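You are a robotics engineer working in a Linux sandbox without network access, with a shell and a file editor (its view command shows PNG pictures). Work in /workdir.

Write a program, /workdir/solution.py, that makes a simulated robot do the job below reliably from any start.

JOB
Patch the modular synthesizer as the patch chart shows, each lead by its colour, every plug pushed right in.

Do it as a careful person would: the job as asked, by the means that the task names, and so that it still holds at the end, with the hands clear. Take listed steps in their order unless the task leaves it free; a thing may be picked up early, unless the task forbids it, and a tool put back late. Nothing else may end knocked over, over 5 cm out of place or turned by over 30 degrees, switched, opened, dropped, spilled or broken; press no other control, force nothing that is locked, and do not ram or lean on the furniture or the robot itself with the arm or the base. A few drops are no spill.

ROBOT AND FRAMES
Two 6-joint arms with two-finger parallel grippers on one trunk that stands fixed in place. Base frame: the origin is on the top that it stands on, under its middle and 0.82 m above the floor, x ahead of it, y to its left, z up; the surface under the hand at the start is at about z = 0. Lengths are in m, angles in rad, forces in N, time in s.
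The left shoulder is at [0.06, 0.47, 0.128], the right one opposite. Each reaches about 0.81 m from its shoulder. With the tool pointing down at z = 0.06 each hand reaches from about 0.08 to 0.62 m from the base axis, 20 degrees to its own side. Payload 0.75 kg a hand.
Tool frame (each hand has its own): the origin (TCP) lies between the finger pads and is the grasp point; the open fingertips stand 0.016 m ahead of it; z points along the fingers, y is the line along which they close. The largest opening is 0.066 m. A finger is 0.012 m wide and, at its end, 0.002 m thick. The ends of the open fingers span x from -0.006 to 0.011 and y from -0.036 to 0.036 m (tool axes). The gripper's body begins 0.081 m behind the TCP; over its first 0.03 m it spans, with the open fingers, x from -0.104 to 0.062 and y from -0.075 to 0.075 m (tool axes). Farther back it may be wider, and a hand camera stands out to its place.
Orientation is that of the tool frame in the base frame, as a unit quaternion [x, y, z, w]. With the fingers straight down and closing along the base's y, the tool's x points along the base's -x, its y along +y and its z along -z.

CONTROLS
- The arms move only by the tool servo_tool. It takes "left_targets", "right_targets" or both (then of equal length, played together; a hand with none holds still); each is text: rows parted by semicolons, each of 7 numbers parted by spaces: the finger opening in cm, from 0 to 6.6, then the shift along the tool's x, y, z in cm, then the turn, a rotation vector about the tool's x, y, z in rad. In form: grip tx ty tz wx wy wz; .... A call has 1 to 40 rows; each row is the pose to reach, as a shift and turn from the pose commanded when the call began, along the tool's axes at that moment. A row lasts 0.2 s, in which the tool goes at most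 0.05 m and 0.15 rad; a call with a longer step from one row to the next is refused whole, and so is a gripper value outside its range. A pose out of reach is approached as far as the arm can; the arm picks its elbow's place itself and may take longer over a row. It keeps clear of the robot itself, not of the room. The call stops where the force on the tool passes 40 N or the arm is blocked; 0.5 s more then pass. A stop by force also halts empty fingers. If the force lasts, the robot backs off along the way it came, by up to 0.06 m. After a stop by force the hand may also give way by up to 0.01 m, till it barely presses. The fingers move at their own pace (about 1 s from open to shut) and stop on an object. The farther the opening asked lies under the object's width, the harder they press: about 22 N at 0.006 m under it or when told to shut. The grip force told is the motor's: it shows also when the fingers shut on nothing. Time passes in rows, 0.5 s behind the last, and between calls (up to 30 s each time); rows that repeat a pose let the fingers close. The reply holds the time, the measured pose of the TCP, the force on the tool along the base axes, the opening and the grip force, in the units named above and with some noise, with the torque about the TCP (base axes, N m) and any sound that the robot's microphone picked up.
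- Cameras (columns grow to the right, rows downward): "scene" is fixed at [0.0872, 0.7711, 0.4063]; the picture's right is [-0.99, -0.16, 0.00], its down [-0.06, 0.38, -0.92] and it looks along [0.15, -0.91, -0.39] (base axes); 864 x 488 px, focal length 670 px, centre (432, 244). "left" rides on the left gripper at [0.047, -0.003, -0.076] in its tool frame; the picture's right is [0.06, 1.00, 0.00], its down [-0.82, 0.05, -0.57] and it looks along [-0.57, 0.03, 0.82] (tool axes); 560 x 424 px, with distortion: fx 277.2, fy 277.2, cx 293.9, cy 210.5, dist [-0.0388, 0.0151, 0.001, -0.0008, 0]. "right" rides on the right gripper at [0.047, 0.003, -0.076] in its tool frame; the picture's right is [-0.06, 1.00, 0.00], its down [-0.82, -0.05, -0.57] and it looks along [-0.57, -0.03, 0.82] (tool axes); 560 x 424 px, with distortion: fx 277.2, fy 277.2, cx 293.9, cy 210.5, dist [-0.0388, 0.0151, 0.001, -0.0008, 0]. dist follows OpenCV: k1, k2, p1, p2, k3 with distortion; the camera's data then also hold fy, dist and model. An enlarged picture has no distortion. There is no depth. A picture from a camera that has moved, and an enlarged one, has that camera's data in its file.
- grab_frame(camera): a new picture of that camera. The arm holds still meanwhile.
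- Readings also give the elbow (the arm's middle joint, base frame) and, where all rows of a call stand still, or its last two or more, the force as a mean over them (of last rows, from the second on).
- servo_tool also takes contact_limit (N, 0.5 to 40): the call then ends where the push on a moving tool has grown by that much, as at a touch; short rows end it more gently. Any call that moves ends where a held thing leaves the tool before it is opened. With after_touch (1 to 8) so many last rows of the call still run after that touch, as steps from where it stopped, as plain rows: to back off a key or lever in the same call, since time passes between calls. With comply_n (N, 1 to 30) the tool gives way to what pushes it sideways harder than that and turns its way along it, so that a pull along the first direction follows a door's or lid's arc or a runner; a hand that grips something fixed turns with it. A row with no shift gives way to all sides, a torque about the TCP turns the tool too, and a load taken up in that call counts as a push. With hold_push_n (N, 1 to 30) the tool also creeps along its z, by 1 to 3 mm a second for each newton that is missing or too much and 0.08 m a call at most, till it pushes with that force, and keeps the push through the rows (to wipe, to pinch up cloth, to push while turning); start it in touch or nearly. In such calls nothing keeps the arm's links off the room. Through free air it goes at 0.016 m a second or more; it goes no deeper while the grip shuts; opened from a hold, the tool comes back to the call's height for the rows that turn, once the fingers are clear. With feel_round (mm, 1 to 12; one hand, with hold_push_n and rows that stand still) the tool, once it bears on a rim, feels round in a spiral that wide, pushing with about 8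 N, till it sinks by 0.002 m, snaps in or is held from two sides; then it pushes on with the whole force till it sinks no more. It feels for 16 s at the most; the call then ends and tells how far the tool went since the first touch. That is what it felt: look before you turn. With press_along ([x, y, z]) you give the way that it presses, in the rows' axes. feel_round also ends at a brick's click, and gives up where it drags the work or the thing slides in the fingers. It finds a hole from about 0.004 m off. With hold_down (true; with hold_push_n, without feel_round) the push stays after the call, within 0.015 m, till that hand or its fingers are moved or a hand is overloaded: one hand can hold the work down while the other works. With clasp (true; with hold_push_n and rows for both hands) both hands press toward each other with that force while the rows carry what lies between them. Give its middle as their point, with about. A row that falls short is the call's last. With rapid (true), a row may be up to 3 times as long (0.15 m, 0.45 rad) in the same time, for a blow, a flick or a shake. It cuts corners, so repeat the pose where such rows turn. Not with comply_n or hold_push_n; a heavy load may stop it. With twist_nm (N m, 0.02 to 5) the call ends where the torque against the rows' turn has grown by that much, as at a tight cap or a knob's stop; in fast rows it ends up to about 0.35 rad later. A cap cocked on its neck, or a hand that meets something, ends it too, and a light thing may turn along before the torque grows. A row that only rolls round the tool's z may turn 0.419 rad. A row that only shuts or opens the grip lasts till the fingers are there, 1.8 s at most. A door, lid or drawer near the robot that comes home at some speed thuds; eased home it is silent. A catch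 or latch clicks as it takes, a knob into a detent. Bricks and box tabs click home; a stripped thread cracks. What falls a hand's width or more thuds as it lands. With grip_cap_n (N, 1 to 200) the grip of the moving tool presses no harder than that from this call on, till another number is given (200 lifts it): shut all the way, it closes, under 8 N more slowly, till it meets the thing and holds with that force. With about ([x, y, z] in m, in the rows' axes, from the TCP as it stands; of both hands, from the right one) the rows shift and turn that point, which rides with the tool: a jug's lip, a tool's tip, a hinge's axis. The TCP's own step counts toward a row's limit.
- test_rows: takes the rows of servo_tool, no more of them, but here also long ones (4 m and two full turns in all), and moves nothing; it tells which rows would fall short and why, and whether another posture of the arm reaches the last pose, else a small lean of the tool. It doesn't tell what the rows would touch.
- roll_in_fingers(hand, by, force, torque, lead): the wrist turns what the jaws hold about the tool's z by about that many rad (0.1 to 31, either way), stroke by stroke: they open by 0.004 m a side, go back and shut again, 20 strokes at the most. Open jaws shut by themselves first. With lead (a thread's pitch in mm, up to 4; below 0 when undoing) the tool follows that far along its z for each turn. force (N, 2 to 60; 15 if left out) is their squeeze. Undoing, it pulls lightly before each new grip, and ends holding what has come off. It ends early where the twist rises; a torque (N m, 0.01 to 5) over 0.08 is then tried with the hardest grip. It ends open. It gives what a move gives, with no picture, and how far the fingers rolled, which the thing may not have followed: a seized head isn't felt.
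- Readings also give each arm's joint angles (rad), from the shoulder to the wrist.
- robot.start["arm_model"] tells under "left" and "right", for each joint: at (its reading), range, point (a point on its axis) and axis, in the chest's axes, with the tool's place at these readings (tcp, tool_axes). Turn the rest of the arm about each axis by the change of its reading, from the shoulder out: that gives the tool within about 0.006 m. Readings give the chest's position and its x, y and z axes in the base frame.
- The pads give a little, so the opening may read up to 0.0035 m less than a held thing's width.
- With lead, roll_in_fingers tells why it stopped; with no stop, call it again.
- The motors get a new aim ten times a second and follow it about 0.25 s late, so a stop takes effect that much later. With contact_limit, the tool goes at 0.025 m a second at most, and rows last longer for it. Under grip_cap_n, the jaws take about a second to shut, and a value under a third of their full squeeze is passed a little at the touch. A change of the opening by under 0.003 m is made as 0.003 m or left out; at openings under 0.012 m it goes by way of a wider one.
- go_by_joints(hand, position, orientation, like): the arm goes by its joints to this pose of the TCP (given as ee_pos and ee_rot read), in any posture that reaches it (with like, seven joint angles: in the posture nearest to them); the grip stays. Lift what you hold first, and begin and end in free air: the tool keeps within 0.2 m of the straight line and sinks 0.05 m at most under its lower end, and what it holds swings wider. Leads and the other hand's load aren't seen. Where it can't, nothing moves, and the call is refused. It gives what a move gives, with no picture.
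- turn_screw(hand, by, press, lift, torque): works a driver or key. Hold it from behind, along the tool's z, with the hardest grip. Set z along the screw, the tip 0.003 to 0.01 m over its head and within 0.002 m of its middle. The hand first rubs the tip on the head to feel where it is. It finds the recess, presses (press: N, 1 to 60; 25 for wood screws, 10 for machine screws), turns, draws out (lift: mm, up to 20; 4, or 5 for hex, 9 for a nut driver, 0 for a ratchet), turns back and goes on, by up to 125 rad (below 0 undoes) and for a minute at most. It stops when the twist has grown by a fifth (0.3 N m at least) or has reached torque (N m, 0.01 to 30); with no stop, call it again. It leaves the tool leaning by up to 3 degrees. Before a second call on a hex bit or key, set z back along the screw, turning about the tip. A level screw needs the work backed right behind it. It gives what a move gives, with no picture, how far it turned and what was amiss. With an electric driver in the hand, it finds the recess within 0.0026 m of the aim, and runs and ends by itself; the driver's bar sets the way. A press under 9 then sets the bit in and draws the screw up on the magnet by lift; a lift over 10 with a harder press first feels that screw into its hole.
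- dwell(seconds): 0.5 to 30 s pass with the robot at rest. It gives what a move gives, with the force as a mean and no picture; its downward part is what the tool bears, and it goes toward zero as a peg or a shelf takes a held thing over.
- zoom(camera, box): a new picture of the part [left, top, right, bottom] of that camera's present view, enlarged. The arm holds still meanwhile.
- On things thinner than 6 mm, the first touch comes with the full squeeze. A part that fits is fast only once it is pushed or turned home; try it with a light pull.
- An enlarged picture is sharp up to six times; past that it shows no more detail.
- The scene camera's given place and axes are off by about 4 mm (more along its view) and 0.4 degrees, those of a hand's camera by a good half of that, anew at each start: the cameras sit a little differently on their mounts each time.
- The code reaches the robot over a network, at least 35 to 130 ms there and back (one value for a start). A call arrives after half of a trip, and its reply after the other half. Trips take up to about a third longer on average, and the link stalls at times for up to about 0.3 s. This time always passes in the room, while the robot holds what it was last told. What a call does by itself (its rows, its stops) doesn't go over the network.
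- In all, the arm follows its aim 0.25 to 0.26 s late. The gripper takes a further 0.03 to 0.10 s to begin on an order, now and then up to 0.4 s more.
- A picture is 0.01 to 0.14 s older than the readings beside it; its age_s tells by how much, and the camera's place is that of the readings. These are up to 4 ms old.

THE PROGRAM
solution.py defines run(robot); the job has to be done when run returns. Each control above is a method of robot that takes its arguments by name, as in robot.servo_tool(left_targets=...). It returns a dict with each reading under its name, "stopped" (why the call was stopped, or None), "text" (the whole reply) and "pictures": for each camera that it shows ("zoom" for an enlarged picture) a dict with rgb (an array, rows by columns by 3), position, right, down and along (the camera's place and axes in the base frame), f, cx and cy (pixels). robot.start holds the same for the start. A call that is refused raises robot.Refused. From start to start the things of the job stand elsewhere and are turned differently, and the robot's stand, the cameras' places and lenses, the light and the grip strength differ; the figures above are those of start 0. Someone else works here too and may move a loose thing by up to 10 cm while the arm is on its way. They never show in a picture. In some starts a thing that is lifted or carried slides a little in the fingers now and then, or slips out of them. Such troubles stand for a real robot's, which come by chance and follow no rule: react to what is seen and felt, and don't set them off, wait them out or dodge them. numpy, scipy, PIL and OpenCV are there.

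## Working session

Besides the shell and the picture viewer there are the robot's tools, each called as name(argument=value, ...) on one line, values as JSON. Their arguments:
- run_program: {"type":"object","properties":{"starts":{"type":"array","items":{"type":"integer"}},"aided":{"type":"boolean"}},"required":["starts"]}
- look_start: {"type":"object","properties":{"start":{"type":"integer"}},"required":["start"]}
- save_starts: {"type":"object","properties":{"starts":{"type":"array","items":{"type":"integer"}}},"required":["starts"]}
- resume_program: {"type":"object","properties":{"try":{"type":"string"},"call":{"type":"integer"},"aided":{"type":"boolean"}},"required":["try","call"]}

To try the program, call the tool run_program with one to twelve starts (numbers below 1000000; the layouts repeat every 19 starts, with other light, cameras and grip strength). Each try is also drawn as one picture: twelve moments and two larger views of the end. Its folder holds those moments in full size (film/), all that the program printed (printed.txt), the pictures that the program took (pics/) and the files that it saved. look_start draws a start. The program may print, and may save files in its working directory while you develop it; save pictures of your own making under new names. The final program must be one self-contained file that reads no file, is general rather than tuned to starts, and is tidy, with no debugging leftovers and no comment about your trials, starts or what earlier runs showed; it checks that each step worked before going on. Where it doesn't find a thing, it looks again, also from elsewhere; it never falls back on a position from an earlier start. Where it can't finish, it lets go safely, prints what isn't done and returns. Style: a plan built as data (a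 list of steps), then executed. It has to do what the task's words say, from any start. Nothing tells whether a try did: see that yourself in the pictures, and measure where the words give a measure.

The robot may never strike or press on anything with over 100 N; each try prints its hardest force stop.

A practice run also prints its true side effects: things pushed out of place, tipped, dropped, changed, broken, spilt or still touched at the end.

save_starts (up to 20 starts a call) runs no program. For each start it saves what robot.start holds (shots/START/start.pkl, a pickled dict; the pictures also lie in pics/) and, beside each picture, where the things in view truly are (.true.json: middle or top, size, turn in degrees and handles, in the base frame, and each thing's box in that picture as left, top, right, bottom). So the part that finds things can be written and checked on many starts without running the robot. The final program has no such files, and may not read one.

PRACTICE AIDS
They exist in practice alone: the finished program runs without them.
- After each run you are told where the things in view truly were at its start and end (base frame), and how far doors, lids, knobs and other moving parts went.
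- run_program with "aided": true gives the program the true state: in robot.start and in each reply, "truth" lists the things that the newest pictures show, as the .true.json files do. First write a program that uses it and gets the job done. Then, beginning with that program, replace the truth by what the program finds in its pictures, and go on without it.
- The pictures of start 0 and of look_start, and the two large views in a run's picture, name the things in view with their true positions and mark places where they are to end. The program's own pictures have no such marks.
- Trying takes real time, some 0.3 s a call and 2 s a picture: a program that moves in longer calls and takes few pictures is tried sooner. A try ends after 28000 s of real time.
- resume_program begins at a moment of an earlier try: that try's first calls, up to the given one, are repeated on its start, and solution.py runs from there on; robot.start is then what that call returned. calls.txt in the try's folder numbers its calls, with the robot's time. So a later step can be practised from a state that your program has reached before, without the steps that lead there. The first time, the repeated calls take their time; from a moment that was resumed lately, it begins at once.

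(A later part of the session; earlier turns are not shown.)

```bash
cd /workdir; cat src/f_room.py
```

```text
# ---------------------------------------------------------------- holds

# A hold is a plug's pose in the tool frame.  The plug lies across the middle of the pads.
PAD, FINGERTIP = np.array([0.0033, 0.0, 0.0115]), np.array([0.0037, 0.0, 0.016])
ON_PIN, ON_BARREL, ON_REAR = -0.0085, 0.013, 0.018
UPRIGHT = 0.44
AJAR, WIDE = 0.024, 0.066
Grasp = collections.namedtuple("Grasp", "cost hand plug hold pose opening")


def hold_at(slant, behind):
    """The plug slanted from the fingers' way towards the camera, gripped so far behind its shoulder."""
    axis = spin(Y, slant) @ UP
    return PAD + axis * np.asarray(behind)[..., None], axis


def slant_and_behind(hold):
    return np.arctan2(hold[1][0], hold[1][2]), (hold[0] - PAD) @ hold[1]


def is_upright(hold):
    """Whether a plug held so can be pushed home."""
    slant, behind = slant_and_behind(hold)
    return 0.15 < slant < 0.88 and 0.0075 < behind < 0.022


def next_holds(hold):
    """The holds in which the other hand may take a plug, with their costs."""
    if slant_and_behind(hold)[1] < 0.0:
        return [(hold_at(UPRIGHT, ON_BARREL), 0.0), (hold_at(0.6, ON_BARREL), 0.8), (hold_at(UPRIGHT, ON_REAR), 0.8)]
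    return [(hold_at(slant, ON_PIN), cost) for slant, cost in ((np.pi / 2, 0.3), (-np.pi / 2, 0.0), (-2.1, 0.1))]


def frame_of(axis, aside):
    y = unit(aside - dot(aside, axis)[..., None] * axis)
    return np.stack([np.cross(y, axis), y, axis], -1)


def grasp_pose(plug, hold, roll):
    """The tool's pose that holds a plug so; at rolls of 0 and pi the fingers close level."""
    rot = frame_of(plug[1], np.cross(UP, plug[1]) + 1e-6 * Y) @ spin(UP, roll) @ undo(frame_of(hold[1], Y))
    return plug[0] - apply(rot, hold[0]), rot


def aim(plug, hold, rot, slack=0.0):
    """The pose nearest to the axes `rot` that holds a plug so, to within an angle of `slack`."""
    for _ in range(2):
        error = np.cross(rot @ hold[1], plug[1])
        rot = turn(unit(error) * beyond(norm(error), slack)) @ rot
    behind = slant_and_behind(hold)[1]
    return plug[0] - plug[1] * behind - rot @ (hold[0] - hold[1] * behind), rot


def backed(pose, way):
    return pose[0] - way * pose[1][..., 2], pose[1]


def raised(pose, heights):
    return pose[0] + np.asarray(heights)[..., None] * UP, pose[1]


def along_plug(plug, backs=(0.001, 0.006, 0.012, 0.018, 0.023, 0.03)):
    return plug[0] - np.array(backs)[:, None] * plug[1]


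# ---------------------------------------------------------------- planning

def cheapest(costs, extra, tries=150):
    """The index with the least cost plus extra cost, and that sum.

    The extra cost is slow to reckon; `extra` is told the bound from which on it no longer matters.
    """
    best, least = None, np.inf
    for i in np.argsort(np.nan_to_num(costs, nan=np.inf))[:tries]:
        if not costs[i] < least:
            break
        total = costs[i] + extra(i, least - costs[i])
        if total < least:
            best, least = i, total
    return best, least


def unless(condition):
    return np.where(condition, 0.0, np.inf)


def strain(hand, q):
    """The cost of a posture: near to the arm's limits, twisted, or far from the present one."""
    room = hand.chain.room(q)
    return (unless(room > 0.08) + 3 * beyond(0.35, room) + 0.5 * beyond(np.abs(q[..., 3]), 1.5)
            + 0.06 * np.abs(q - hand.joints()).sum(-1))


def hand_gap(hand, q, opening, other):
    """How far a hand stays from the other one, given as its posture and opening."""
    pose, other_pose = hand.chain.true_pose(q), hand.other.chain.true_pose(other[0])
    arm, other_arm = hand.chain.forearm(q), hand.other.chain.forearm(other[0])
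    return np.min([gripper(opening).gap(pose, gripper(other[1]), other_pose),
                   gripper(opening).distance(into(pose, other_arm)).min(-1) - 0.045,
                   gripper(other[1]).distance(into(other_pose, arm)).min(-1) - 0.045,
                   norm(arm[..., None, :] - other_arm).min((-1, -2)) - 0.09], 0)


def brush(pose, opening, cords, margin):
    """How near a hand comes to cords: 0 beyond the margin, 1 at a finger's touch, 3 where it may hook one."""
    points = into(pose, cords)
    nearness = beyond(1.0, gripper(opening).distance(points) / margin) ** 2
    return np.max(nearness * np.where(points[..., 2] < -0.06, 3.0, 1.0), axis=-1, initial=0.0)


def nuisance(points, places):
    """How far points of cords reach into the room that a hand needs to set plugs at these places."""
    needed = np.interp(points[..., 2], (0.09, 0.125, 0.16), (0.028, 0.05, 0.1))
    return np.maximum(beyond(needed, norm(points[..., None, :2] - places[:, :2]).min(-1)), beyond(points[..., 2], 0.125))


def looking(along=-UP, unlike=(), apart=0.5):
    """The cost of lines of sight that are to run about `along`, and `apart` from those in the list `unlike`."""
    return lambda sights: 2 * (1 - sights @ along) + sum(
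        5 * beyond(apart, np.arccos(np.minimum(np.abs(sights @ sight), 1))) for sight in unlike)


class Room:
    """What the hands keep clear of: the mat, boxes, balls (place and radius) and cords.

    `far_end` is the other plug of the lead in hand, and `tethered` tells whether that is in a jack.
    """
    TRUNK = np.array([[0, 0, z, 0.07] for z in np.arange(0, 0.6, 0.04)])

    def __init__(self):
        self.rng = np.random.default_rng(0)
        self.boxes, self.balls = Body([box((0.1, 0.6), (-0.3, 0.2), (0, 0.07))]), self.TRUNK
        self.cords, self.far_end, self.tethered = np.zeros((0, 3)), None, False

    def furnish(self, panel, chart=None, jacks=(), cords=()):
        """Set up the synthesizer, the chart's corners, plugs in these jacks, and cords."""
        case = panel.world(box(HALF_CASE[0] * np.array([-1, 1]), HALF_CASE[1] * np.array([-1, 1]), (-PANEL_Z, 0)))
        self.boxes = Body([case] + ([] if chart is None else [chart]))
        plugs = [np.r_[panel.jack(jack) + z * UP, 0.0055] for jack in jacks for z in np.arange(0.004, 0.04, 0.007)]
        self.balls = np.vstack([self.TRUNK, np.c_[case, np.zeros(8)], np.c_[panel.world(KNOBS), np.full(6, 0.009)], *plugs])
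        self.cords = np.vstack([np.zeros((0, 3)), *cords])

    def cords_for(self, hand):
        """The cords at rest, and that of a plug in the other hand."""
        other = hand.other
        if other.hold is None:
            return self.cords
        return np.vstack([self.cords, arch(to_world(other.pose(), other.hold), self.far_end)[6:]])

    def stretch(self, plug):
        """How far a plug has drawn its cord out from a jack; it is taut at about 0.24."""
        return self.tethered * norm(top_of(plug, 0.03) - top_of(self.far_end, 0.03))

    def free_space(self, points):
        """How far points are from the boxes and balls."""
        return np.minimum(self.boxes.distance(points), (norm(points[..., None, :] - self.balls[:, :3]) - self.balls[:, 3]).min(-1))

    def gap(self, hand, q, opening, floor=MAT_Z):
        """How far a hand stays from everything hard."""
        pose, body = hand.chain.true_pose(q), gripper(opening)
        points = out_of(pose, body.points)
        return np.min([points[..., 2].min(-1) - floor, self.boxes.distance(points).min(-1),
                       self.boxes.distance(hand.chain.forearm(q)).min(-1) - 0.045,
                       (body.distance(into(pose, self.balls[:, :3])) - self.balls[:, 3]).min(-1)], 0)

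    def hidden(self, view, points, cords):
        """The share of some points that a view doesn't show."""
        rays = unit(view.place - points)
        seen = in_sight(view, points) & ~self.boxes.blocks(points + 0.004 * rays, view.place)
        balls = np.vstack([self.balls, np.c_[cords, np.full(len(cords), 0.003)]])
        ahead = balls[:, :3] @ rays.T - dot(points, rays)
        passes = cdist(balls[:, :3], points, "sqeuclidean") - ahead ** 2 < (balls[:, 3:] + 0.002) ** 2
        passes &= (ahead > 0.0) & (ahead < norm(view.place - points)) & (cdist(balls[:, :2], points[:, :2]) > 0.008)
        return 1 - np.mean(seen & ~passes.any(0))

    def paths(self, hand, goal):
        """Paths of postures to `goal`: direct, straight up and down at the ends, and by ways round."""
        chain, start, rng = hand.chain, hand.joints(), self.rng

        def shaft(q):
            postures = chain.true_joints(*raised(chain.true_pose(q), np.arange(0.03, 0.4, 0.03)))
            return postures[np.cumprod(chain.room(postures) > 0.02) > 0], chain.true_pose(q)[0][2]

        def way(first, vias, last):
            return [*up[:int(beyond(first, start_z) / 0.03)], *vias, *down[:int(beyond(last, goal_z) / 0.03)][::-1]]

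        (up, start_z), (down, goal_z), (middle, rot) = shaft(start), shaft(goal), chain.true_pose((start + goal) / 2)
        vias = chain.true_joints(middle + rng.normal([0, 0.1 * chain.shoulder[1], 0.05], 0.07, (60, 3)), rot)
        options = [way(z, [], z) for z in np.arange(0.06, 0.37, 0.03)]
        options += [way(rng.uniform(0.1, 0.35), [via] * int(chain.room(via) > 0.02), rng.uniform(0.1, 0.35)) for via in vias]
        return [np.vstack([np.linspace(a, b, int(np.abs((b - a) * [2, 2, 2, 1, 1, 0.9]).max() / 0.12) + 2)[1:]
                           for a, b in zip([start] + vias, vias + [goal])]) for vias in options]

    def route(self, hand, goal):
        """A clear path of postures to `goal`; None if none is found."""
        chain, start, other = hand.chain, hand.joints(), (hand.other.joints(), hand.other.opening())
        opening, ends = max(hand.opening(), round(hand.grip, 3)), chain.true_pose(np.array([start, goal]))
        paths, cords = self.paths(hand, goal), self.cords_for(hand)
        high = 0.24 if len(cords) and hand.hold is None else 0.16

        def gaps(q):
            return np.minimum(self.gap(hand, q, opening), hand_gap(hand, q, opening, other))

        def stretch(pose):
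            return 0.0 if hand.hold is None else self.stretch(to_world(pose, hand.hold)).max()

        def extra(i, bound):
            p, rot = pose = chain.true_pose(paths[i])
            steps = np.diff(np.vstack([ends[0][0], p]), axis=0)
            aside = norm(steps[:, :2]) + 0.07 * norm(np.diff(np.vstack([ends[1][:1], rot]), axis=0).reshape(-1, 9))
            cost = (150 * brush(pose, opening, cords, 0.03) @ (aside + 0.15 * np.abs(steps[:, 2]))
                    + 100 * aside @ beyond(high, p[:, 2]) + 100 * beyond(stretch(pose), 0.19))
            if cost > bound or stretch(pose) > max(0.225, stretch(ends) + 0.004):
                return np.inf
            gap = gaps(paths[i])
            wanted = np.minimum(0.035 if hand.hold else 0.02, np.minimum(
                at_start + 0.2 * norm(p - ends[0][0]), at_goal + 0.2 * norm(p - ends[0][1]))) - 0.003
            return cost + 300 * beyond(wanted, gap).sum() + unless(np.all(gap > np.minimum(0.3 * wanted, wanted)))

        at_start, at_goal = gaps(np.array([start, goal]))
        best = cheapest(np.array([0.02 * len(path) for path in paths]), extra)[0] if at_goal >= 0 else None
        return None if best is None else paths[best]

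    def viewpoint(self, hand, points, distances, wish, other=None):
        """A posture from which a hand sees some points, and its cost; `wish` gives that of the lines of sight.

        `other` gives the postures that the other hand will take meanwhile, and its opening.
        """
        n, rng, cords = 6000, self.rng, self.cords_for(hand)
        rot = tool_axes(rng.uniform(-np.pi, np.pi, n), rng.uniform(-1.1, 1.1, n), rng.uniform(-0.7, 0.7, n))
        sights = apply(rot, unit(rng.uniform([-0.7, -0.05, 1], [-0.1, 0.05, 1], (n, 3))))
        ranges = rng.uniform(*distances, n)
        p = points.mean(0) - sights * ranges[:, None] - rot @ hand.mount[0]
        q = hand.chain.true_joints(p, rot)
        costs = strain(hand, q) + wish(sights) + 4 * (ranges - distances[0])
        busy = hand.other.hold is not None
        postures, width = other or (np.array([hand.other.joints() if busy else hand.other.parked]), hand.other.opening())

        def extra(i, bound):
            near = brush(raised((p[i], rot[i]), (0.0, 0.04)), WIDE, cords, 0.05).max()
            cost = 8 * near + 8 * self.hidden(hand.imagine(q[i], WIDE, (postures[0], width)), points, cords)
            return cost + unless(cost < bound and near < 0.8 and self.gap(hand, q[i], WIDE) > 0.03
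                                 and hand_gap(hand.other, postures, width, (q[i], WIDE)).min() > 0.03)

        best, cost = cheapest(costs, extra, 400)
        return (None, np.inf) if best is None else (q[best], cost)

    def plan_setting(self, hand, hold, place, toward):
        """The pose at which a hand has a plug home at `place`, with its cord going off `toward` a point."""
        p, rot = grasp_pose((place, -UP), hold, np.arange(72) * np.pi / 36)
        q, above = hand.chain.true_joints(p, rot), hand.chain.true_joints(p + 0.07 * UP, rot)
        out = hand.chain.true_joints(*backed((p, rot), 0.05))
        costs = (np.max([strain(hand, posture) for posture in (q, above, out)], 0)
                 + 0.4 * unit(rot[:, :2, 0]) @ unit((toward - place)[:2]) + 0.4)

        def extra(i, _):
            gap = self.gap(hand, np.array([q[i], out[i], (q[i] + above[i]) / 2]), 0.019).min()
            view = hand.imagine(hand.chain.true_joints(p[i] + 0.02 * UP, rot[i]), 0.009, (hand.other.parked, WIDE))
            hidden = self.hidden(view, along_plug((place, -UP), np.linspace(0, 0.035, 8)), self.cords)
            near = brush(raised((p[i], rot[i]), np.arange(0, 0.13, 0.02)), 0.012, self.cords, 0.015).sum()
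            return unless(gap > 0.0005) + 150 * beyond(0.006, gap) + 0.35 * near + 2 * hidden

        best, cost = cheapest(costs, extra)
        return (None, np.inf) if best is None else ((p[best], rot[best]), cost)

    def reaching_in(self, pose, opening, cords):
        """What it costs in cords touched to come down, go in along the fingers and shut them."""
        way = np.vstack([backed(pose, np.array([[0.0], [0.02]]))[0], raised(backed(pose, 0.04), np.arange(0, 0.1, 0.03))[0]])
        return 0.5 * brush((way, pose[1]), opening, cords, 0.012).sum() + 2 * brush(pose, 0.004, cords, 0.004)

    def plan_grasp(self, hand, plug, setting_costs):
        """How a hand best takes a loose plug, given what it costs each hand to set it; None if it can't.

        A plug taken by its pin is set by the other hand, and one taken by its barrel by the same.
        """
        holds = [(slant, behind) for slant in np.r_[UPRIGHT, 0.62, np.radians(np.r_[-90:-44:15, 60:91:15])]
                 for behind in (ON_BARREL, ON_REAR)] + [(np.radians(slant), ON_PIN) for slant in (-135, -120, -105, -90, -75, 90, 105)]
        slant, behind, roll, shallow, narrow = np.array([(*hold, *rest) for hold in holds for rest in itertools.product(
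            np.arange(24) * np.pi / 12, (0.0, 0.002), (0, 1))]).T
        opening = np.where(narrow, np.where(behind == ON_PIN, 0.009, 0.015), AJAR)
        shoulder, axis = hold_at(slant, behind)
        shoulder = shoulder + shallow[:, None] * UP
        p, rot = grasp_pose(plug, (shoulder, axis), roll)
        q, before = hand.chain.true_joints(p, rot), hand.chain.true_joints(*backed((p, rot), 0.05))
        floor = min(MAT_Z, (plug[0] + PIN * plug[1])[2], middle_of(plug)[2] - 0.004)
        lowest = (p + rot @ FINGERTIP)[:, 2] - np.abs(rot[:, 2, 0]) * 0.005 - np.abs(rot[:, 2, 1]) * (opening / 2 + 0.001)
        upright = np.abs(slant - 0.5) < 0.2
        later = np.where(behind == ON_PIN, setting_costs[hand.other.name] + 0.8, setting_costs[hand.name] + 1.3 * ~upright)
        costs = (np.maximum(strain(hand, q), strain(hand, before)) + later + 0.3 * (behind == ON_REAR)
                 + unless(rot[:, 2, 2] < -0.3) + 1.5 * (1 + rot[:, 2, 2]) + 2 * np.abs(rot[:, 2, 1]) + np.abs(np.cos(slant)) * ~upright
                 + unless(lowest > floor - 0.0035) + 400 * beyond(floor - 0.001, lowest) + 250 * shallow + 0.6 * narrow)
        cords = self.cords[norm(self.cords - top_of(plug, 0.005)) > 0.022]

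        def extra(i, _):
            gap = self.gap(hand, np.array([q[i], (q[i] + before[i]) / 2, before[i]]), opening[i], floor - 0.007).min()
            return np.inf if gap < -0.0025 else 600 * beyond(0.003, gap) + self.reaching_in((p[i], rot[i]), opening[i], cords)

        i, cost = cheapest(costs, extra, 1200)
        return None if i is None else Grasp(cost, hand, plug, (shoulder[i], axis[i]), (p[i], rot[i]), opening[i])

    def meetings(self, giver):
        """The ways in which the other hand can take the plug: hold, pose in the giver's frame, cost."""
        taker, ways, rest = giver.other, [], (np.zeros(3), np.eye(3))
        body, points = gripper(AJAR), along_plug(giver.hold)
        for hold, cost in next_holds(giver.hold):
            p, rot = grasp_pose(giver.hold, hold, np.arange(24) * np.pi / 12)
            gaps = np.min([body.gap(backed((p, rot), a), body, backed(rest, b))
                           for a, b in ((0, 0), (0.025, 0), (0, 0.025))], 0)
            for i in np.flatnonzero(gaps > 0.0015):
                before = backed((p[i], rot[i]), 0.03)
                views = [copy.copy(hand.lens) for hand in (giver, taker)]
                for view, hand, pose in zip(views, (giver, taker), (rest, before)):
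                    view.place, view.axes = hand.camera_at(*pose)
                    view.hands = [(rest, giver.opening()), (before, AJAR)]
                seen = min(np.mean(in_sight(view, outline(giver.hold, view.place)[0])) for view in views)
                alike = abs(np.prod([unit(points.mean(0) - view.place) for view in views], 0).sum())
                ways.append((hold, (p[i], rot[i]), cost + 250 * beyond(0.006, gaps[i]) + 4 * beyond(0.6, seen)
                             + 5 * beyond(alike, 0.75)))
        return ways

    def plan_meeting(self, giver, target):
        """Where the hands meet on the way to `target`: the giver's posture, and the taker's pose and hold."""
        taker, ways, n, rng = giver.other, self.meetings(giver), 400000, self.rng
        if not ways:
            return None
        way, far = rng.integers(len(ways), size=n), top_of(self.far_end, 0.03)
        rot = Rotation.from_quat(rng.normal(size=(n, 4))).as_matrix()
        taker_rot = rot @ np.array([pose[1] for _, pose, _ in ways])[way]
        keep = np.maximum(rot[:, 2, 2], taker_rot[:, 2, 2]) < 0.05
        way, rot, taker_rot = way[keep], rot[keep], taker_rot[keep]
        p = rng.uniform([0.15, far[1] - 0.2, 0.12], [0.44, far[1] + 0.2, 0.3], (len(way), 3))
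        taker_p = p + apply(rot, np.array([pose[0] for _, pose, _ in ways])[way])
        q, taking = giver.chain.true_joints(p, rot), taker.chain.true_joints(taker_p, taker_rot)
        plug = to_world((p, rot), giver.hold)
        costs = (np.array([cost for _, _, cost in ways])[way] + strain(giver, q) + strain(taker, taking)
                 + 0.06 * np.abs(q - giver.joints()).sum(1) + 0.7 * (2 + rot[:, 2, 2] + taker_rot[:, 2, 2])
                 + 0.4 * (1 + dot(unit(far - top_of(plug, 0.03)), plug[1])) + 2 * norm(p - target) + 3 * norm(p - giver.pose()[0])
                 + 20 * beyond(norm(top_of(plug, 0.03) - far), 0.17) + unless(self.stretch(plug) < 0.2))
        if is_upright(ways[0][0]):
            costs += 0.6 * (1 - dot(taker_rot[:, :, 0], unit(UP - plug[1] * plug[1][:, 2:])))
        for axes, place in ((rot, p), (taker_rot, taker_p)):
            for part in (PAD, [0, 0.07, -0.085], [0, -0.07, -0.085], [-0.11, 0, -0.11]) if len(self.cords) else ():
                costs += 40 * beyond(0.04, cKDTree(self.cords).query(place + axes @ part, distance_upper_bound=0.04)[0])

        def extra(i, _):
            giving, coming = (backed(pose, np.array([[0.0], [0.06]])) for pose in ((p[i], rot[i]), (taker_p[i], taker_rot[i])))
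            after, before = giver.chain.true_joints(*giving), taker.chain.true_joints(*coming)
            if min(giver.chain.room(after).min(), taker.chain.room(before).min()) < 0.05:
                return np.inf
            if min(self.gap(giver, after, AJAR).min(), self.gap(taker, before, AJAR).min()) < 0.03:
                return np.inf
            own = arch((plug[0][i], plug[1][i]), self.far_end)[6:]
            return unless(hand_gap(giver, q[i], AJAR, (taking[i], AJAR)) > 0.0) + sum(
                5 * brush(poses, AJAR, self.cords, 0.045).max() + 0.4 * brush(poses, AJAR, own, 0.015).max() for poses in (giving, coming))

        i, _ = cheapest(costs, extra, 400)
        return None if i is None else (q[i], (taker_p[i], taker_rot[i]), ways[way[i]][0])

    def plan_laying(self, hand):
        """A posture near by at which the plug in a hand is just over a free spot; None if there is none."""
        n, rng = 6000, self.rng
        rot = tool_axes(rng.uniform(-np.pi, np.pi, n), rng.uniform(-0.9, 0.9, n))
        p = self.far_end[0] * [1, 1, 0] + rng.uniform([-0.2, -0.25, 0.02], [0.2, 0.25, 0.09], (n, 3))
        plug, q = to_world((p, rot), hand.hold), hand.chain.true_joints(p, rot)
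        costs = (strain(hand, q) + unless(np.minimum(plug[0] + PIN * plug[1], top_of(plug))[:, 2] > MAT_Z + 0.005)
                 + 20 * middle_of(plug)[:, 2] + 3 * norm(p - hand.pose()[0]) + unless(self.stretch(plug) < 0.21)
                 + 60 * beyond(0.05, self.free_space(p)) + 30 * beyond(0.06, norm(p - self.far_end[0])))

        def extra(i, _):
            clear = self.gap(hand, q[i], AJAR, -0.02) > 0.015 and self.gap(hand, q[i], AJAR) > 0.002
            return self.reaching_in((p[i], rot[i]), AJAR, self.cords) if clear else np.inf

        i, _ = cheapest(costs, extra, 600)
        return None if i is None else q[i]

    def plan_pull(self, hand, cord, pulls):
        """How a hand best takes a cord and carries it: its cost, the tool's axes and the TCP's path.

        Each of `pulls` is the index of a point of the cord, the path for that point, and a cost.
        """
        grip, others = PAD - 0.004 * UP, self.cords[norm(self.cords[:, None] - cord).min(1) > 1e-6]
        pull, slant, roll = np.array(list(itertools.product(
            range(len(pulls)), np.radians([-130, -110, -90, -70, -50, 50, 70, 90, 110, 130]), np.arange(24) * np.pi / 12))).T
        index, paths, costs = (np.array(column)[pull.astype(int)] for column in zip(*pulls))
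        _, rot = grasp_pose((cord[index], unit(cord[index + 1] - cord[index - 1])), (grip, spin(Y, slant) @ UP), roll)
        paths = paths - (rot @ grip)[:, None]
        costs = costs + 2 * (1 + rot[:, 2, 2]) + 0.7 * np.abs(np.cos(slant)) + np.max([
            strain(hand, hand.chain.true_joints(p, rot))
            for p in (backed((paths[:, 0], rot), 0.05)[0], paths[:, 0], paths[:, len(paths[0]) // 2], paths[:, -1])], 0)

        def extra(i, _):
            postures = hand.chain.true_joints(paths[i], rot[i])
            if hand.chain.room(postures).min() < 0.05 or self.gap(hand, postures, AJAR).min() < 0.002:
                return np.inf
            rest = np.vstack([others, cord[np.abs(np.arange(len(cord)) - index[i]) > 4]])
            return self.reaching_in((paths[i, 0], rot[i]), AJAR, rest) + 0.2 * brush((paths[i], rot[i]), 0.004, others, 0.012).sum()

        i, cost = cheapest(costs, extra, 300)
        return (np.inf, None, None) if i is None else (cost, rot[i], paths[i])


def swing(point, target, tops, reaches):
    """A path for a point of a cord: on an arc round the tops of its plugs, and within reach of them."""
    s, middle = np.linspace(0, 1, 13)[:, None], np.mean(tops, 0)
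    a, b = point - middle, target - middle
    ways = unit((1 - s) * unit(a) + s * unit(b) + np.sin(np.pi * s) * (0.1 + 0.4 * norm(unit(a) - unit(b))) * UP)
    path = middle + ways * ((1 - s) * norm(a) + s * norm(b))
    for top, reach in list(zip(tops, reaches)) * 3:
        path -= unit(path - top) * beyond(norm(path - top), max(reach, norm(point - top)))[:, None]
    return path
```

```bash
cd /workdir; sed -n 1,380p src/g_job.py
```

```text
# ---------------------------------------------------------------- moving about and looking

HOME_WITHIN = 0.0013


class Lead:
    """A patch lead: its colour and jacks, where a loose plug of it is about, and its plugs and cord as last seen."""

    def __init__(self, colour, *jacks):
        self.colour, self.name, self.jacks = colour, name_of(colour), list(jacks)
        self.place, self.loose, self.cord, self.pulls = None, [], None, 0


def patch_of(centre, half):
    """A few points that span a level patch."""
    return centre + box(half[0] * np.linspace(-1, 1, 5), half[1] * np.linspace(-1, 1, 5), (0,))


def tinge(view, lead, place):
    """How much of a lead's colour a view shows where a plug would stand in the jack at `place`."""
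    return view.sample(likeness(view, lead.colour), along_plug((place, -UP))[None]).mean()


def agree(views):
    """Shift the cameras of some close views so that all show the jacks where the first does; returns its shift."""
    known = [view for view in views if view.shift is not None]
    for view in known[1:]:
        view.place, view.shift = view.place + known[0].shift - view.shift, known[0].shift
    return known[0].shift if known else np.zeros(3)


class Workplace:
    """The two hands, and what they have seen.  `plugged` jacks hold a plug, and `home` ones one that is right in."""

    def __init__(self, robot):
        self.link, self.room = Link(robot), Room()
        self.hands = left, right = [Hand(self.link, name) for name in HANDS]
        left.other, right.other = right, left
        for hand in self.hands:
            hand.parked = hand.chain.true_joints(np.array([0.3, 0.9 * hand.chain.shoulder[1], 0.25]), tool_axes(np.pi))
        self.panel, self.chart, self.leads = None, None, []
        self.plugged, self.home = set(), set()

    def go(self, hand, q):
        """Take a hand to a posture by a clear way; an empty other hand makes room if need be."""
        other = hand.other
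        if hand.chain.room(q) < 0:
            raise Trouble(f"the {hand.name} hand can't reach that far")
        near = other.hold is None and hand_gap(hand, q, hand.opening(), (other.joints(), other.opening())) < 0.02
        path = None if near else self.room.route(hand, q)
        if path is None and other.hold is None and np.abs(other.joints() - other.parked).max() > 0.1:
            self.park(other)
            path = self.room.route(hand, q)
        if path is None:
            raise Trouble(f"the {hand.name} hand finds no clear way")
        hand.follow(path)
        hand.rest()

    def park(self, hand):
        path = self.room.route(hand, hand.parked)
        if path is None:
            raise Trouble(f"the {hand.name} hand finds no way out")
        hand.follow(path)

    def go_to_see(self, hands, points, distances, wish, other=None):
        """Take the best placed of some empty hands to where it sees these points, and the other out of its sight."""
        options = [(*self.room.viewpoint(hand, points, distances, wish, other), hand) for hand in hands if hand.hold is None]
        q, _, hand = min(options, key=lambda option: option[1])
        if q is None:
            raise Trouble(f"no hand can look at {np.round(points.mean(0), 2)}")
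        hand.grip, rest = WIDE, hand.other
        if rest.hold is None and other is None:
            hidden = [1 - np.mean(in_sight(hand.imagine(q, WIDE, (posture, WIDE)), points)) for posture in (rest.joints(), rest.parked)]
            if hidden[0] > hidden[1] + 0.05:
                self.park(rest)
        self.go(hand, q)
        return hand

    def views_of(self, points, distances, most, look=lambda hand: hand.look(), along=-UP, apart=0.55):
        """The growing list of up to so many pictures of some points, each from a new side, from the second on."""
        views = []
        while len(views) < most:
            sights = [unit(points.mean(0) - view.place) for view in views]
            views.append(look(self.go_to_see(self.hands, points, distances, looking(along, sights, apart))))
            if len(views) > 1:
                yield views

    def jack_view(self, hand, jacks):
        """An enlarged view of some jacks; its `shift` tells how far off it shows them, or those near by."""
        places = np.array([self.panel.jack(jack) for jack in jacks])
        view = hand.look(places.mean(0) + 0.017 * UP, 0.1 + norm(np.ptp(places, axis=0)) / 2)
        rings = self.panel.rings(view, 0.0025)
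        empty = set(rings) - self.plugged
        shifts = [view.on_level([rings[jack]], PANEL_Z)[0] - self.panel.jack(jack) for jack in empty & set(jacks) or empty or rings]
        view.shift = np.median(shifts, 0) if shifts else None
        return view

    def refurnish(self, but=None):
        cords = [lead.cord for lead in self.leads if lead.cord is not None]
        self.room.furnish(self.panel, self.chart, self.plugged - {but}, cords)

    def seated(self, lead):
        """The plugs of a lead that are in their jacks."""
        return [(self.panel.jack(jack), -UP) for jack in lead.jacks if jack in self.plugged]

    def calibrate(self):
        """Find the panel, and fit both arms' errors to views of it."""
        calibration = Calibration(dict(zip(HANDS, self.hands)))
        for hand in self.hands:
            hand.grip = WIDE
        for x, y in ((0.28, -0.06), (0.3, -0.18), (0.3, 0.06), (0.22, -0.1), (0.37, -0.1), (0.22, 0.06), (0.37, 0.06)):
            hand = self.go_to_see(self.hands, patch_of([x, y, PANEL_Z], (0.07, 0.21)), (0.28, 0.42), looking())
            if calibration.add(hand.look()):
                break
        else:
            raise Trouble("the synthesizer is not to be seen")
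        self.room.furnish(calibration.panel)
        for hand in self.hands[::-1]:
            self.park(hand.other)
            good = 0
            for q in calibration.viewpoints(hand, 8):
                self.go(hand, q)
                good += calibration.add(hand.look())
            if good < 5:
                raise Trouble(f"the {hand.name} camera can't make out the panel")
        self.panel = calibration.panel
        self.refurnish()

    def read_chart(self):
        """Read the leads off the chart, which leans behind the synthesizer, until two views agree."""
        frame, readings, patches = np.array([Y, unit([0.6, 0, 0.8]), unit([0.8, 0, -0.6])]), [], []
        middle, sights = self.panel.centre + [0.29, 0.0, 0.07], []
        for shift in (0.0, 0.0, 0.1, -0.1, 0.0, 0.05, -0.05, 0.17, -0.17):
            points = middle + box(np.linspace(-0.13, 0.13, 7) + shift * (not readings), (-0.05, 0, 0.05), (0,)) @ frame
            view = self.go_to_see(self.hands, points, (0.38, 0.46), looking(frame[2], sights, 0.35)).look()
            discs = chart_discs(view)
            patch = read_patch(view, discs) if discs else None
            if patch:
                ray = view.rays([np.mean(list(discs.values()), 0)])[0]
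                middle = view.place + ray * ((middle - view.place) @ frame[2]) / (ray @ frame[2])
                sights.append(ray)
                readings.append((view, discs))
                patches.append([jacks for _, *jacks in patch])
                if patches.count(patches[-1]) >= 2:
                    self.chart, self.leads = chart_corners(readings), [Lead(*lead) for lead in patch]
                    return self.refurnish()
        raise Trouble("the chart can't be read")

    def zones(self):
        """The middles of the patches in which leads may lie."""
        around = [(0, 0.23), (0, -0.23), (0, 0), (-0.15, 0.1), (-0.15, -0.1), (0.13, 0.1), (0.13, -0.1), (0, 0.38), (0, -0.38)]
        return self.panel.world(np.c_[around, np.full(len(around), 0.02 - PANEL_Z)])

    def spot_plugs(self, lead, views, near, within):
        """Note the loose plugs of a lead that some views show: those neither in a jack nor marks on the chart."""
        seats = np.reshape([self.panel.jack(jack) + z * UP for jack in self.plugged for z in (0.012, 0.024, 0.036)], (-1, 3))
        plugs = [plug for plug in search_plugs(views, lead.colour, near, within) if middle_of(plug)[2] > 0.003
                 and Body([self.chart]).distance(middle_of(plug)) > 0.002 and np.all(norm(seats - middle_of(plug)) > 0.0095)]
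        if plugs:
            lead.loose, lead.place = plugs[:2 - len(self.seated(lead))], middle_of(plugs[0])
        return plugs

    def find_leads(self):
        """See where the leads lie, on either side of the synthesizer."""
        for middle in self.zones()[:2]:
            views = next(self.views_of(patch_of(middle, (0.14, 0.04)), (0.27, 0.36), 2))
            for lead in self.leads:
                self.spot_plugs(lead, views, middle, 0.25)

    def whereabouts(self, lead):
        """The places at which to look for a loose plug of a lead, the likeliest first."""
        places, zones = [] if lead.place is None else [lead.place], self.zones()
        for place, _ in self.seated(lead):
            places = [there + unit(place - there) * [1, 1, 0] * beyond(norm(place - there), 0.23) for there in places]
            places += [] if lead.cord is None else [lead.cord[-1]]
            zones = zones[norm(zones - place) < CORD + 0.08]
        return places + list(zones[np.argsort(norm(zones - places[0]))] if places else zones)

    def locate(self, lead):
        """Look for a loose plug of a lead: first where it is thought to be, then all round."""
        for i, place in enumerate(self.whereabouts(lead)):
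            for views in self.views_of(patch_of(place, (0.06, 0.06)), (0.24, 0.36), 3 if i < 2 else 2):
                if self.spot_plugs(lead, views, place, 0.25):
                    return
        raise Trouble(f"no loose {lead.name} plug is to be seen")

    def place_panel(self, views):
        """Find the synthesizer in views from above, whether or not it has been moved; tells whether that worked."""
        panels = [refine_panel(view, self.panel if len(self.panel.rings(view)) >= 3 else guess_panel(view, self.panel))
                  for view in views]
        stands = np.reshape([panel.stand for panel in panels if panel], (-1, 3))
        alike = max(([other for other in stands if norm((other - stand) * [1, 1, 0.1]) < 0.003] for stand in stands), key=len, default=[])
        if len(alike) < 2:
            return sum(len(self.panel.rings(view)) for view in views) >= 4
        panel = Panel(*np.mean(alike, 0))
        if norm(panel.world(GRID) - self.panel.world(GRID)).max() > 0.0017:
            self.panel = panel
        return True

    def trace(self, lead, views):
        """Note how a lead with a plug in a jack runs; tells whether the views bear that out."""
        plugs, lead.loose = self.seated(lead), []
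        if len(plugs) == 1:
            self.spot_plugs(lead, views, plugs[0][0], CORD + 0.05)
        lead.cord, score = trace_cord(views, lead.colour, *(plugs + lead.loose)[:2])
        return score > 0.2 and len(plugs + lead.loose) == 2

    def survey(self):
        """Look from above: where the synthesizer stands, whether its plugs are still there, and how the cords run."""
        for hand in self.hands:
            if hand.hold is None and brush(hand.pose(), AJAR, self.room.cords, 0.06) > 0:
                self.park(hand)
        carried = any(hand.hold for hand in self.hands)
        leads = [lead for lead in self.leads if self.seated(lead) and not (carried and lead.cord is None)]
        points = np.vstack([patch_of(self.panel.centre + 0.05 * UP, (0.11, 0.18))]
                           + [patch_of(self.whereabouts(lead)[0], (0.04, 0.03)) for lead in leads if len(self.seated(lead)) == 1])
        placed = False
        for views in self.views_of(points, (0.32, 0.42), 5):
            placed = placed or (len(views) > 2 and self.place_panel(views))
            leads = [lead for lead in leads if not (placed and self.trace(lead, views))]
            if placed and not leads:
                break
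        if not placed:
            raise Trouble("the synthesizer is not to be seen")
        for lead in self.leads:
            lead.cord = lead.cord if self.seated(lead) else None
            for jack in self.home.intersection(lead.jacks):
                if max(tinge(view, lead, self.panel.jack(jack)) for view in views) < 0.3:
                    self.home.discard(jack)
        self.refurnish()

    def close_views(self, jacks, most):
        """The growing list of close views of the plugs in some jacks, from their sides."""
        points = np.vstack([along_plug((self.panel.jack(jack), -UP)) for jack in jacks])
        along = unit(0.5 * X - np.sign(points[:, 1].mean()) * 0.5 * Y - UP)
        for views in self.views_of(points, (0.24, 0.36), most, lambda hand: self.jack_view(hand, jacks), along, 0.8):
            yield views, agree(views)

    def examine(self, lead, jack):
        """The plug in a jack as it stands; None if there is none."""
        place = self.panel.jack(jack)
        for views, shift in self.close_views([jack], 5):
            height = measure_seat(views, lead.colour, place + shift)
            if height is not None:
                return place + shift + height * UP, -UP
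        plug = measure_plug(views, lead.colour, (place + 0.004 * UP, -UP))
        if plug is not None and norm((plug[0] - place)[:2]) < 0.004:
            return plug
        if np.median([tinge(view, lead, place) for view in views]) > 0.45:
            raise Trouble(f"the {lead.name} plug in jack {jack} can't be made out")
        return None


# ---------------------------------------------------------------- the job

STIFFNESS = np.array([200.0, 215.0, 230.0, 70.0, 60.0, 10.0])
FAULTS = (Trouble, ArithmeticError, ValueError, cv2.error)
TRIES, ROUNDS = 9, 3


def covers(lead, jack):
    """Whether a lead, its cord laid to the back, would lie over a jack."""
    offsets = JACKS[jack] - np.linspace(*(JACKS[key] for key in lead.jacks), 20)
    return np.any((np.abs(offsets[:, 1]) < 0.02) & (offsets[:, 0] > -0.01))


class Job(Workplace):
    """The steps of the plan, and what they are made of."""

    # ---- taking a plug

    def choose_grasp(self, lead, hands, plugs, setting_costs):
        """The best grasp of one of some loose plugs.  If even that is awkward, the plug is pulled free."""
        grasps = [self.room.plan_grasp(hand, plug, setting_costs) for hand in hands for plug in plugs]
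        grasp = min(filter(None, grasps), key=lambda grasp: grasp.cost, default=None)
        if grasp is None or grasp.cost > 16 * 3 ** lead.pulls:
            lead.pulls += 1
            self.pull_free(lead, plugs[0])
            raise Trouble(f"the {lead.name} plug had to be pulled free")
        return grasp

    def pick_up(self, lead, jack):
        """Take a loose plug of a lead; returns the hand that holds it."""
        if not lead.loose:
            self.locate(lead)
        plugs, lead.loose, seated = lead.loose, [], self.seated(lead)
        hold, toward = hold_at(UPRIGHT, ON_BARREL), top_of((seated + plugs)[0])
        costs = {hand.name: self.room.plan_setting(hand, hold, self.panel.jack(jack), toward)[1] for hand in self.hands}
        grasp = self.choose_grasp(lead, self.hands, plugs, costs)
        hand, lead.place, above = grasp.hand, middle_of(grasp.plug), backed(grasp.pose, 0.05)
        far_end = (seated + [plug for plug in plugs if plug is not grasp.plug] + plugs)[0]
        sight = unit(lead.place - hand.camera_at(*above)[0])
        views = [self.go_to_see([hand], along_plug(grasp.plug), (0.17, 0.3), looking(-UP, [sight], 0.6)).look(lead.place, 0.1)]
        hand.grip = AJAR
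        self.go(hand, hand.chain.true_joints(*above))
        plug = measure_plug([hand.look(lead.place, 0.1)] + views, lead.colour, grasp.plug)
        if plug is None:
            raise Trouble(f"the {lead.name} plug is not where it was seen")
        grasp = self.choose_grasp(lead, [hand], [plug], costs)
        hand.grip = grasp.opening
        self.go(hand, hand.chain.true_joints(*backed(grasp.pose, 0.04)))
        self.close_on(hand, grasp.hold, grasp.pose)
        self.room.far_end, self.room.tethered = far_end, bool(seated)
        lead.cord, lead.place = None, lead.place if seated else middle_of(far_end)
        self.refurnish()
        hand.move(*raised(hand.pose(), 0.04))
        self.check_held(hand)
        return hand

    def close_on(self, hand, hold, pose):
        """Go in along the fingers and grip a plug."""
        hand.move(*backed(pose, 0.009))
        hand.settle(*backed(pose, 0.009), 0.0015, PAD, 2)
        hand.move(*pose, pace=0.004)
        for within in (0.0015, 0.002, 0.003):
            hand.settle(*pose, 0.0007, PAD, 3)
            hand.rest()
            if norm(hand.miss(*pose, PAD)) < within:
                break
        else:
            raise Trouble(f"the {hand.name} hand doesn't get to the plug")
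        hand.set_grip(0.0)
        self.check_held(hand)
        hand.hold = hold

    def check_held(self, hand):
        if not hand.grips_plug():
            raise Trouble(f"the {hand.name} hand has no plug in its fingers")

    def let_go(self, hand, opening, way):
        """Open the fingers and back out along them, as far as the arm can."""
        hand.set_grip(opening)
        hand.hold, pose = None, hand.pose()
        ways = way * np.linspace(0.25, 1, 4)
        postures = hand.chain.true_joints(*backed(pose, ways[:, None]))
        clear = (hand.chain.room(postures) > 0.0) & ((ways < 0.056) | (self.room.gap(hand, postures, opening) > 0.01))
        if clear[0]:
            hand.move(*backed(pose, ways[np.cumprod(clear).sum() - 1]))
        hand.rest()

    def hand_over(self, giver, lead, jack):
        """Pass the plug to the other hand: upright if it is held by its pin, and else by its pin."""
        taker, meeting = giver.other, self.room.plan_meeting(giver, self.panel.jack(jack))
        if meeting is None:
            raise Trouble("the hands find no way to meet")
        q, pose, hold = meeting
        self.go(giver, q)
        self.check_held(giver)
        taker.grip = AJAR
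        self.go(taker, taker.chain.true_joints(*backed(pose, 0.06)))
        taker.move(*backed(pose, 0.03))
        taker.rest()
        guess = to_world(giver.pose(), giver.hold)
        plug = measure_plug([eye.look(middle_of(guess), 0.08) for eye in (taker, giver)], lead.colour, guess)
        if plug is None:
            raise Trouble(f"the {lead.name} plug can't be made out in the {giver.name} hand")
        giver.hold, pose = to_tool(giver.pose(), plug), aim(plug, hold, pose[1], 0.05)
        if gripper(AJAR).gap(pose, gripper(giver.opening()), giver.pose()) < -0.001:
            raise Trouble("the plug has shifted in the fingers")
        self.close_on(taker, hold, pose)
        self.let_go(giver, AJAR, 0.1)
        self.check_held(taker)
        return taker

    # ---- setting a plug

    def bring_over(self, hand, jack):
        """Bring an upright plug high over its jack; returns the pose at which it will be home."""
        for _ in range(3):
            panel, place = self.panel, self.panel.jack(jack)
            pose, _ = self.room.plan_setting(hand, hand.hold, place, top_of(self.room.far_end))
            if pose is None:
                raise Trouble(f"the {hand.name} hand can't reach jack {jack}")
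            self.go(hand, hand.chain.true_joints(*raised(pose, 0.07)))
            self.check_held(hand)
            if len(panel.rings(hand.look())) < 3:
                self.survey()
            if self.panel is panel:
```

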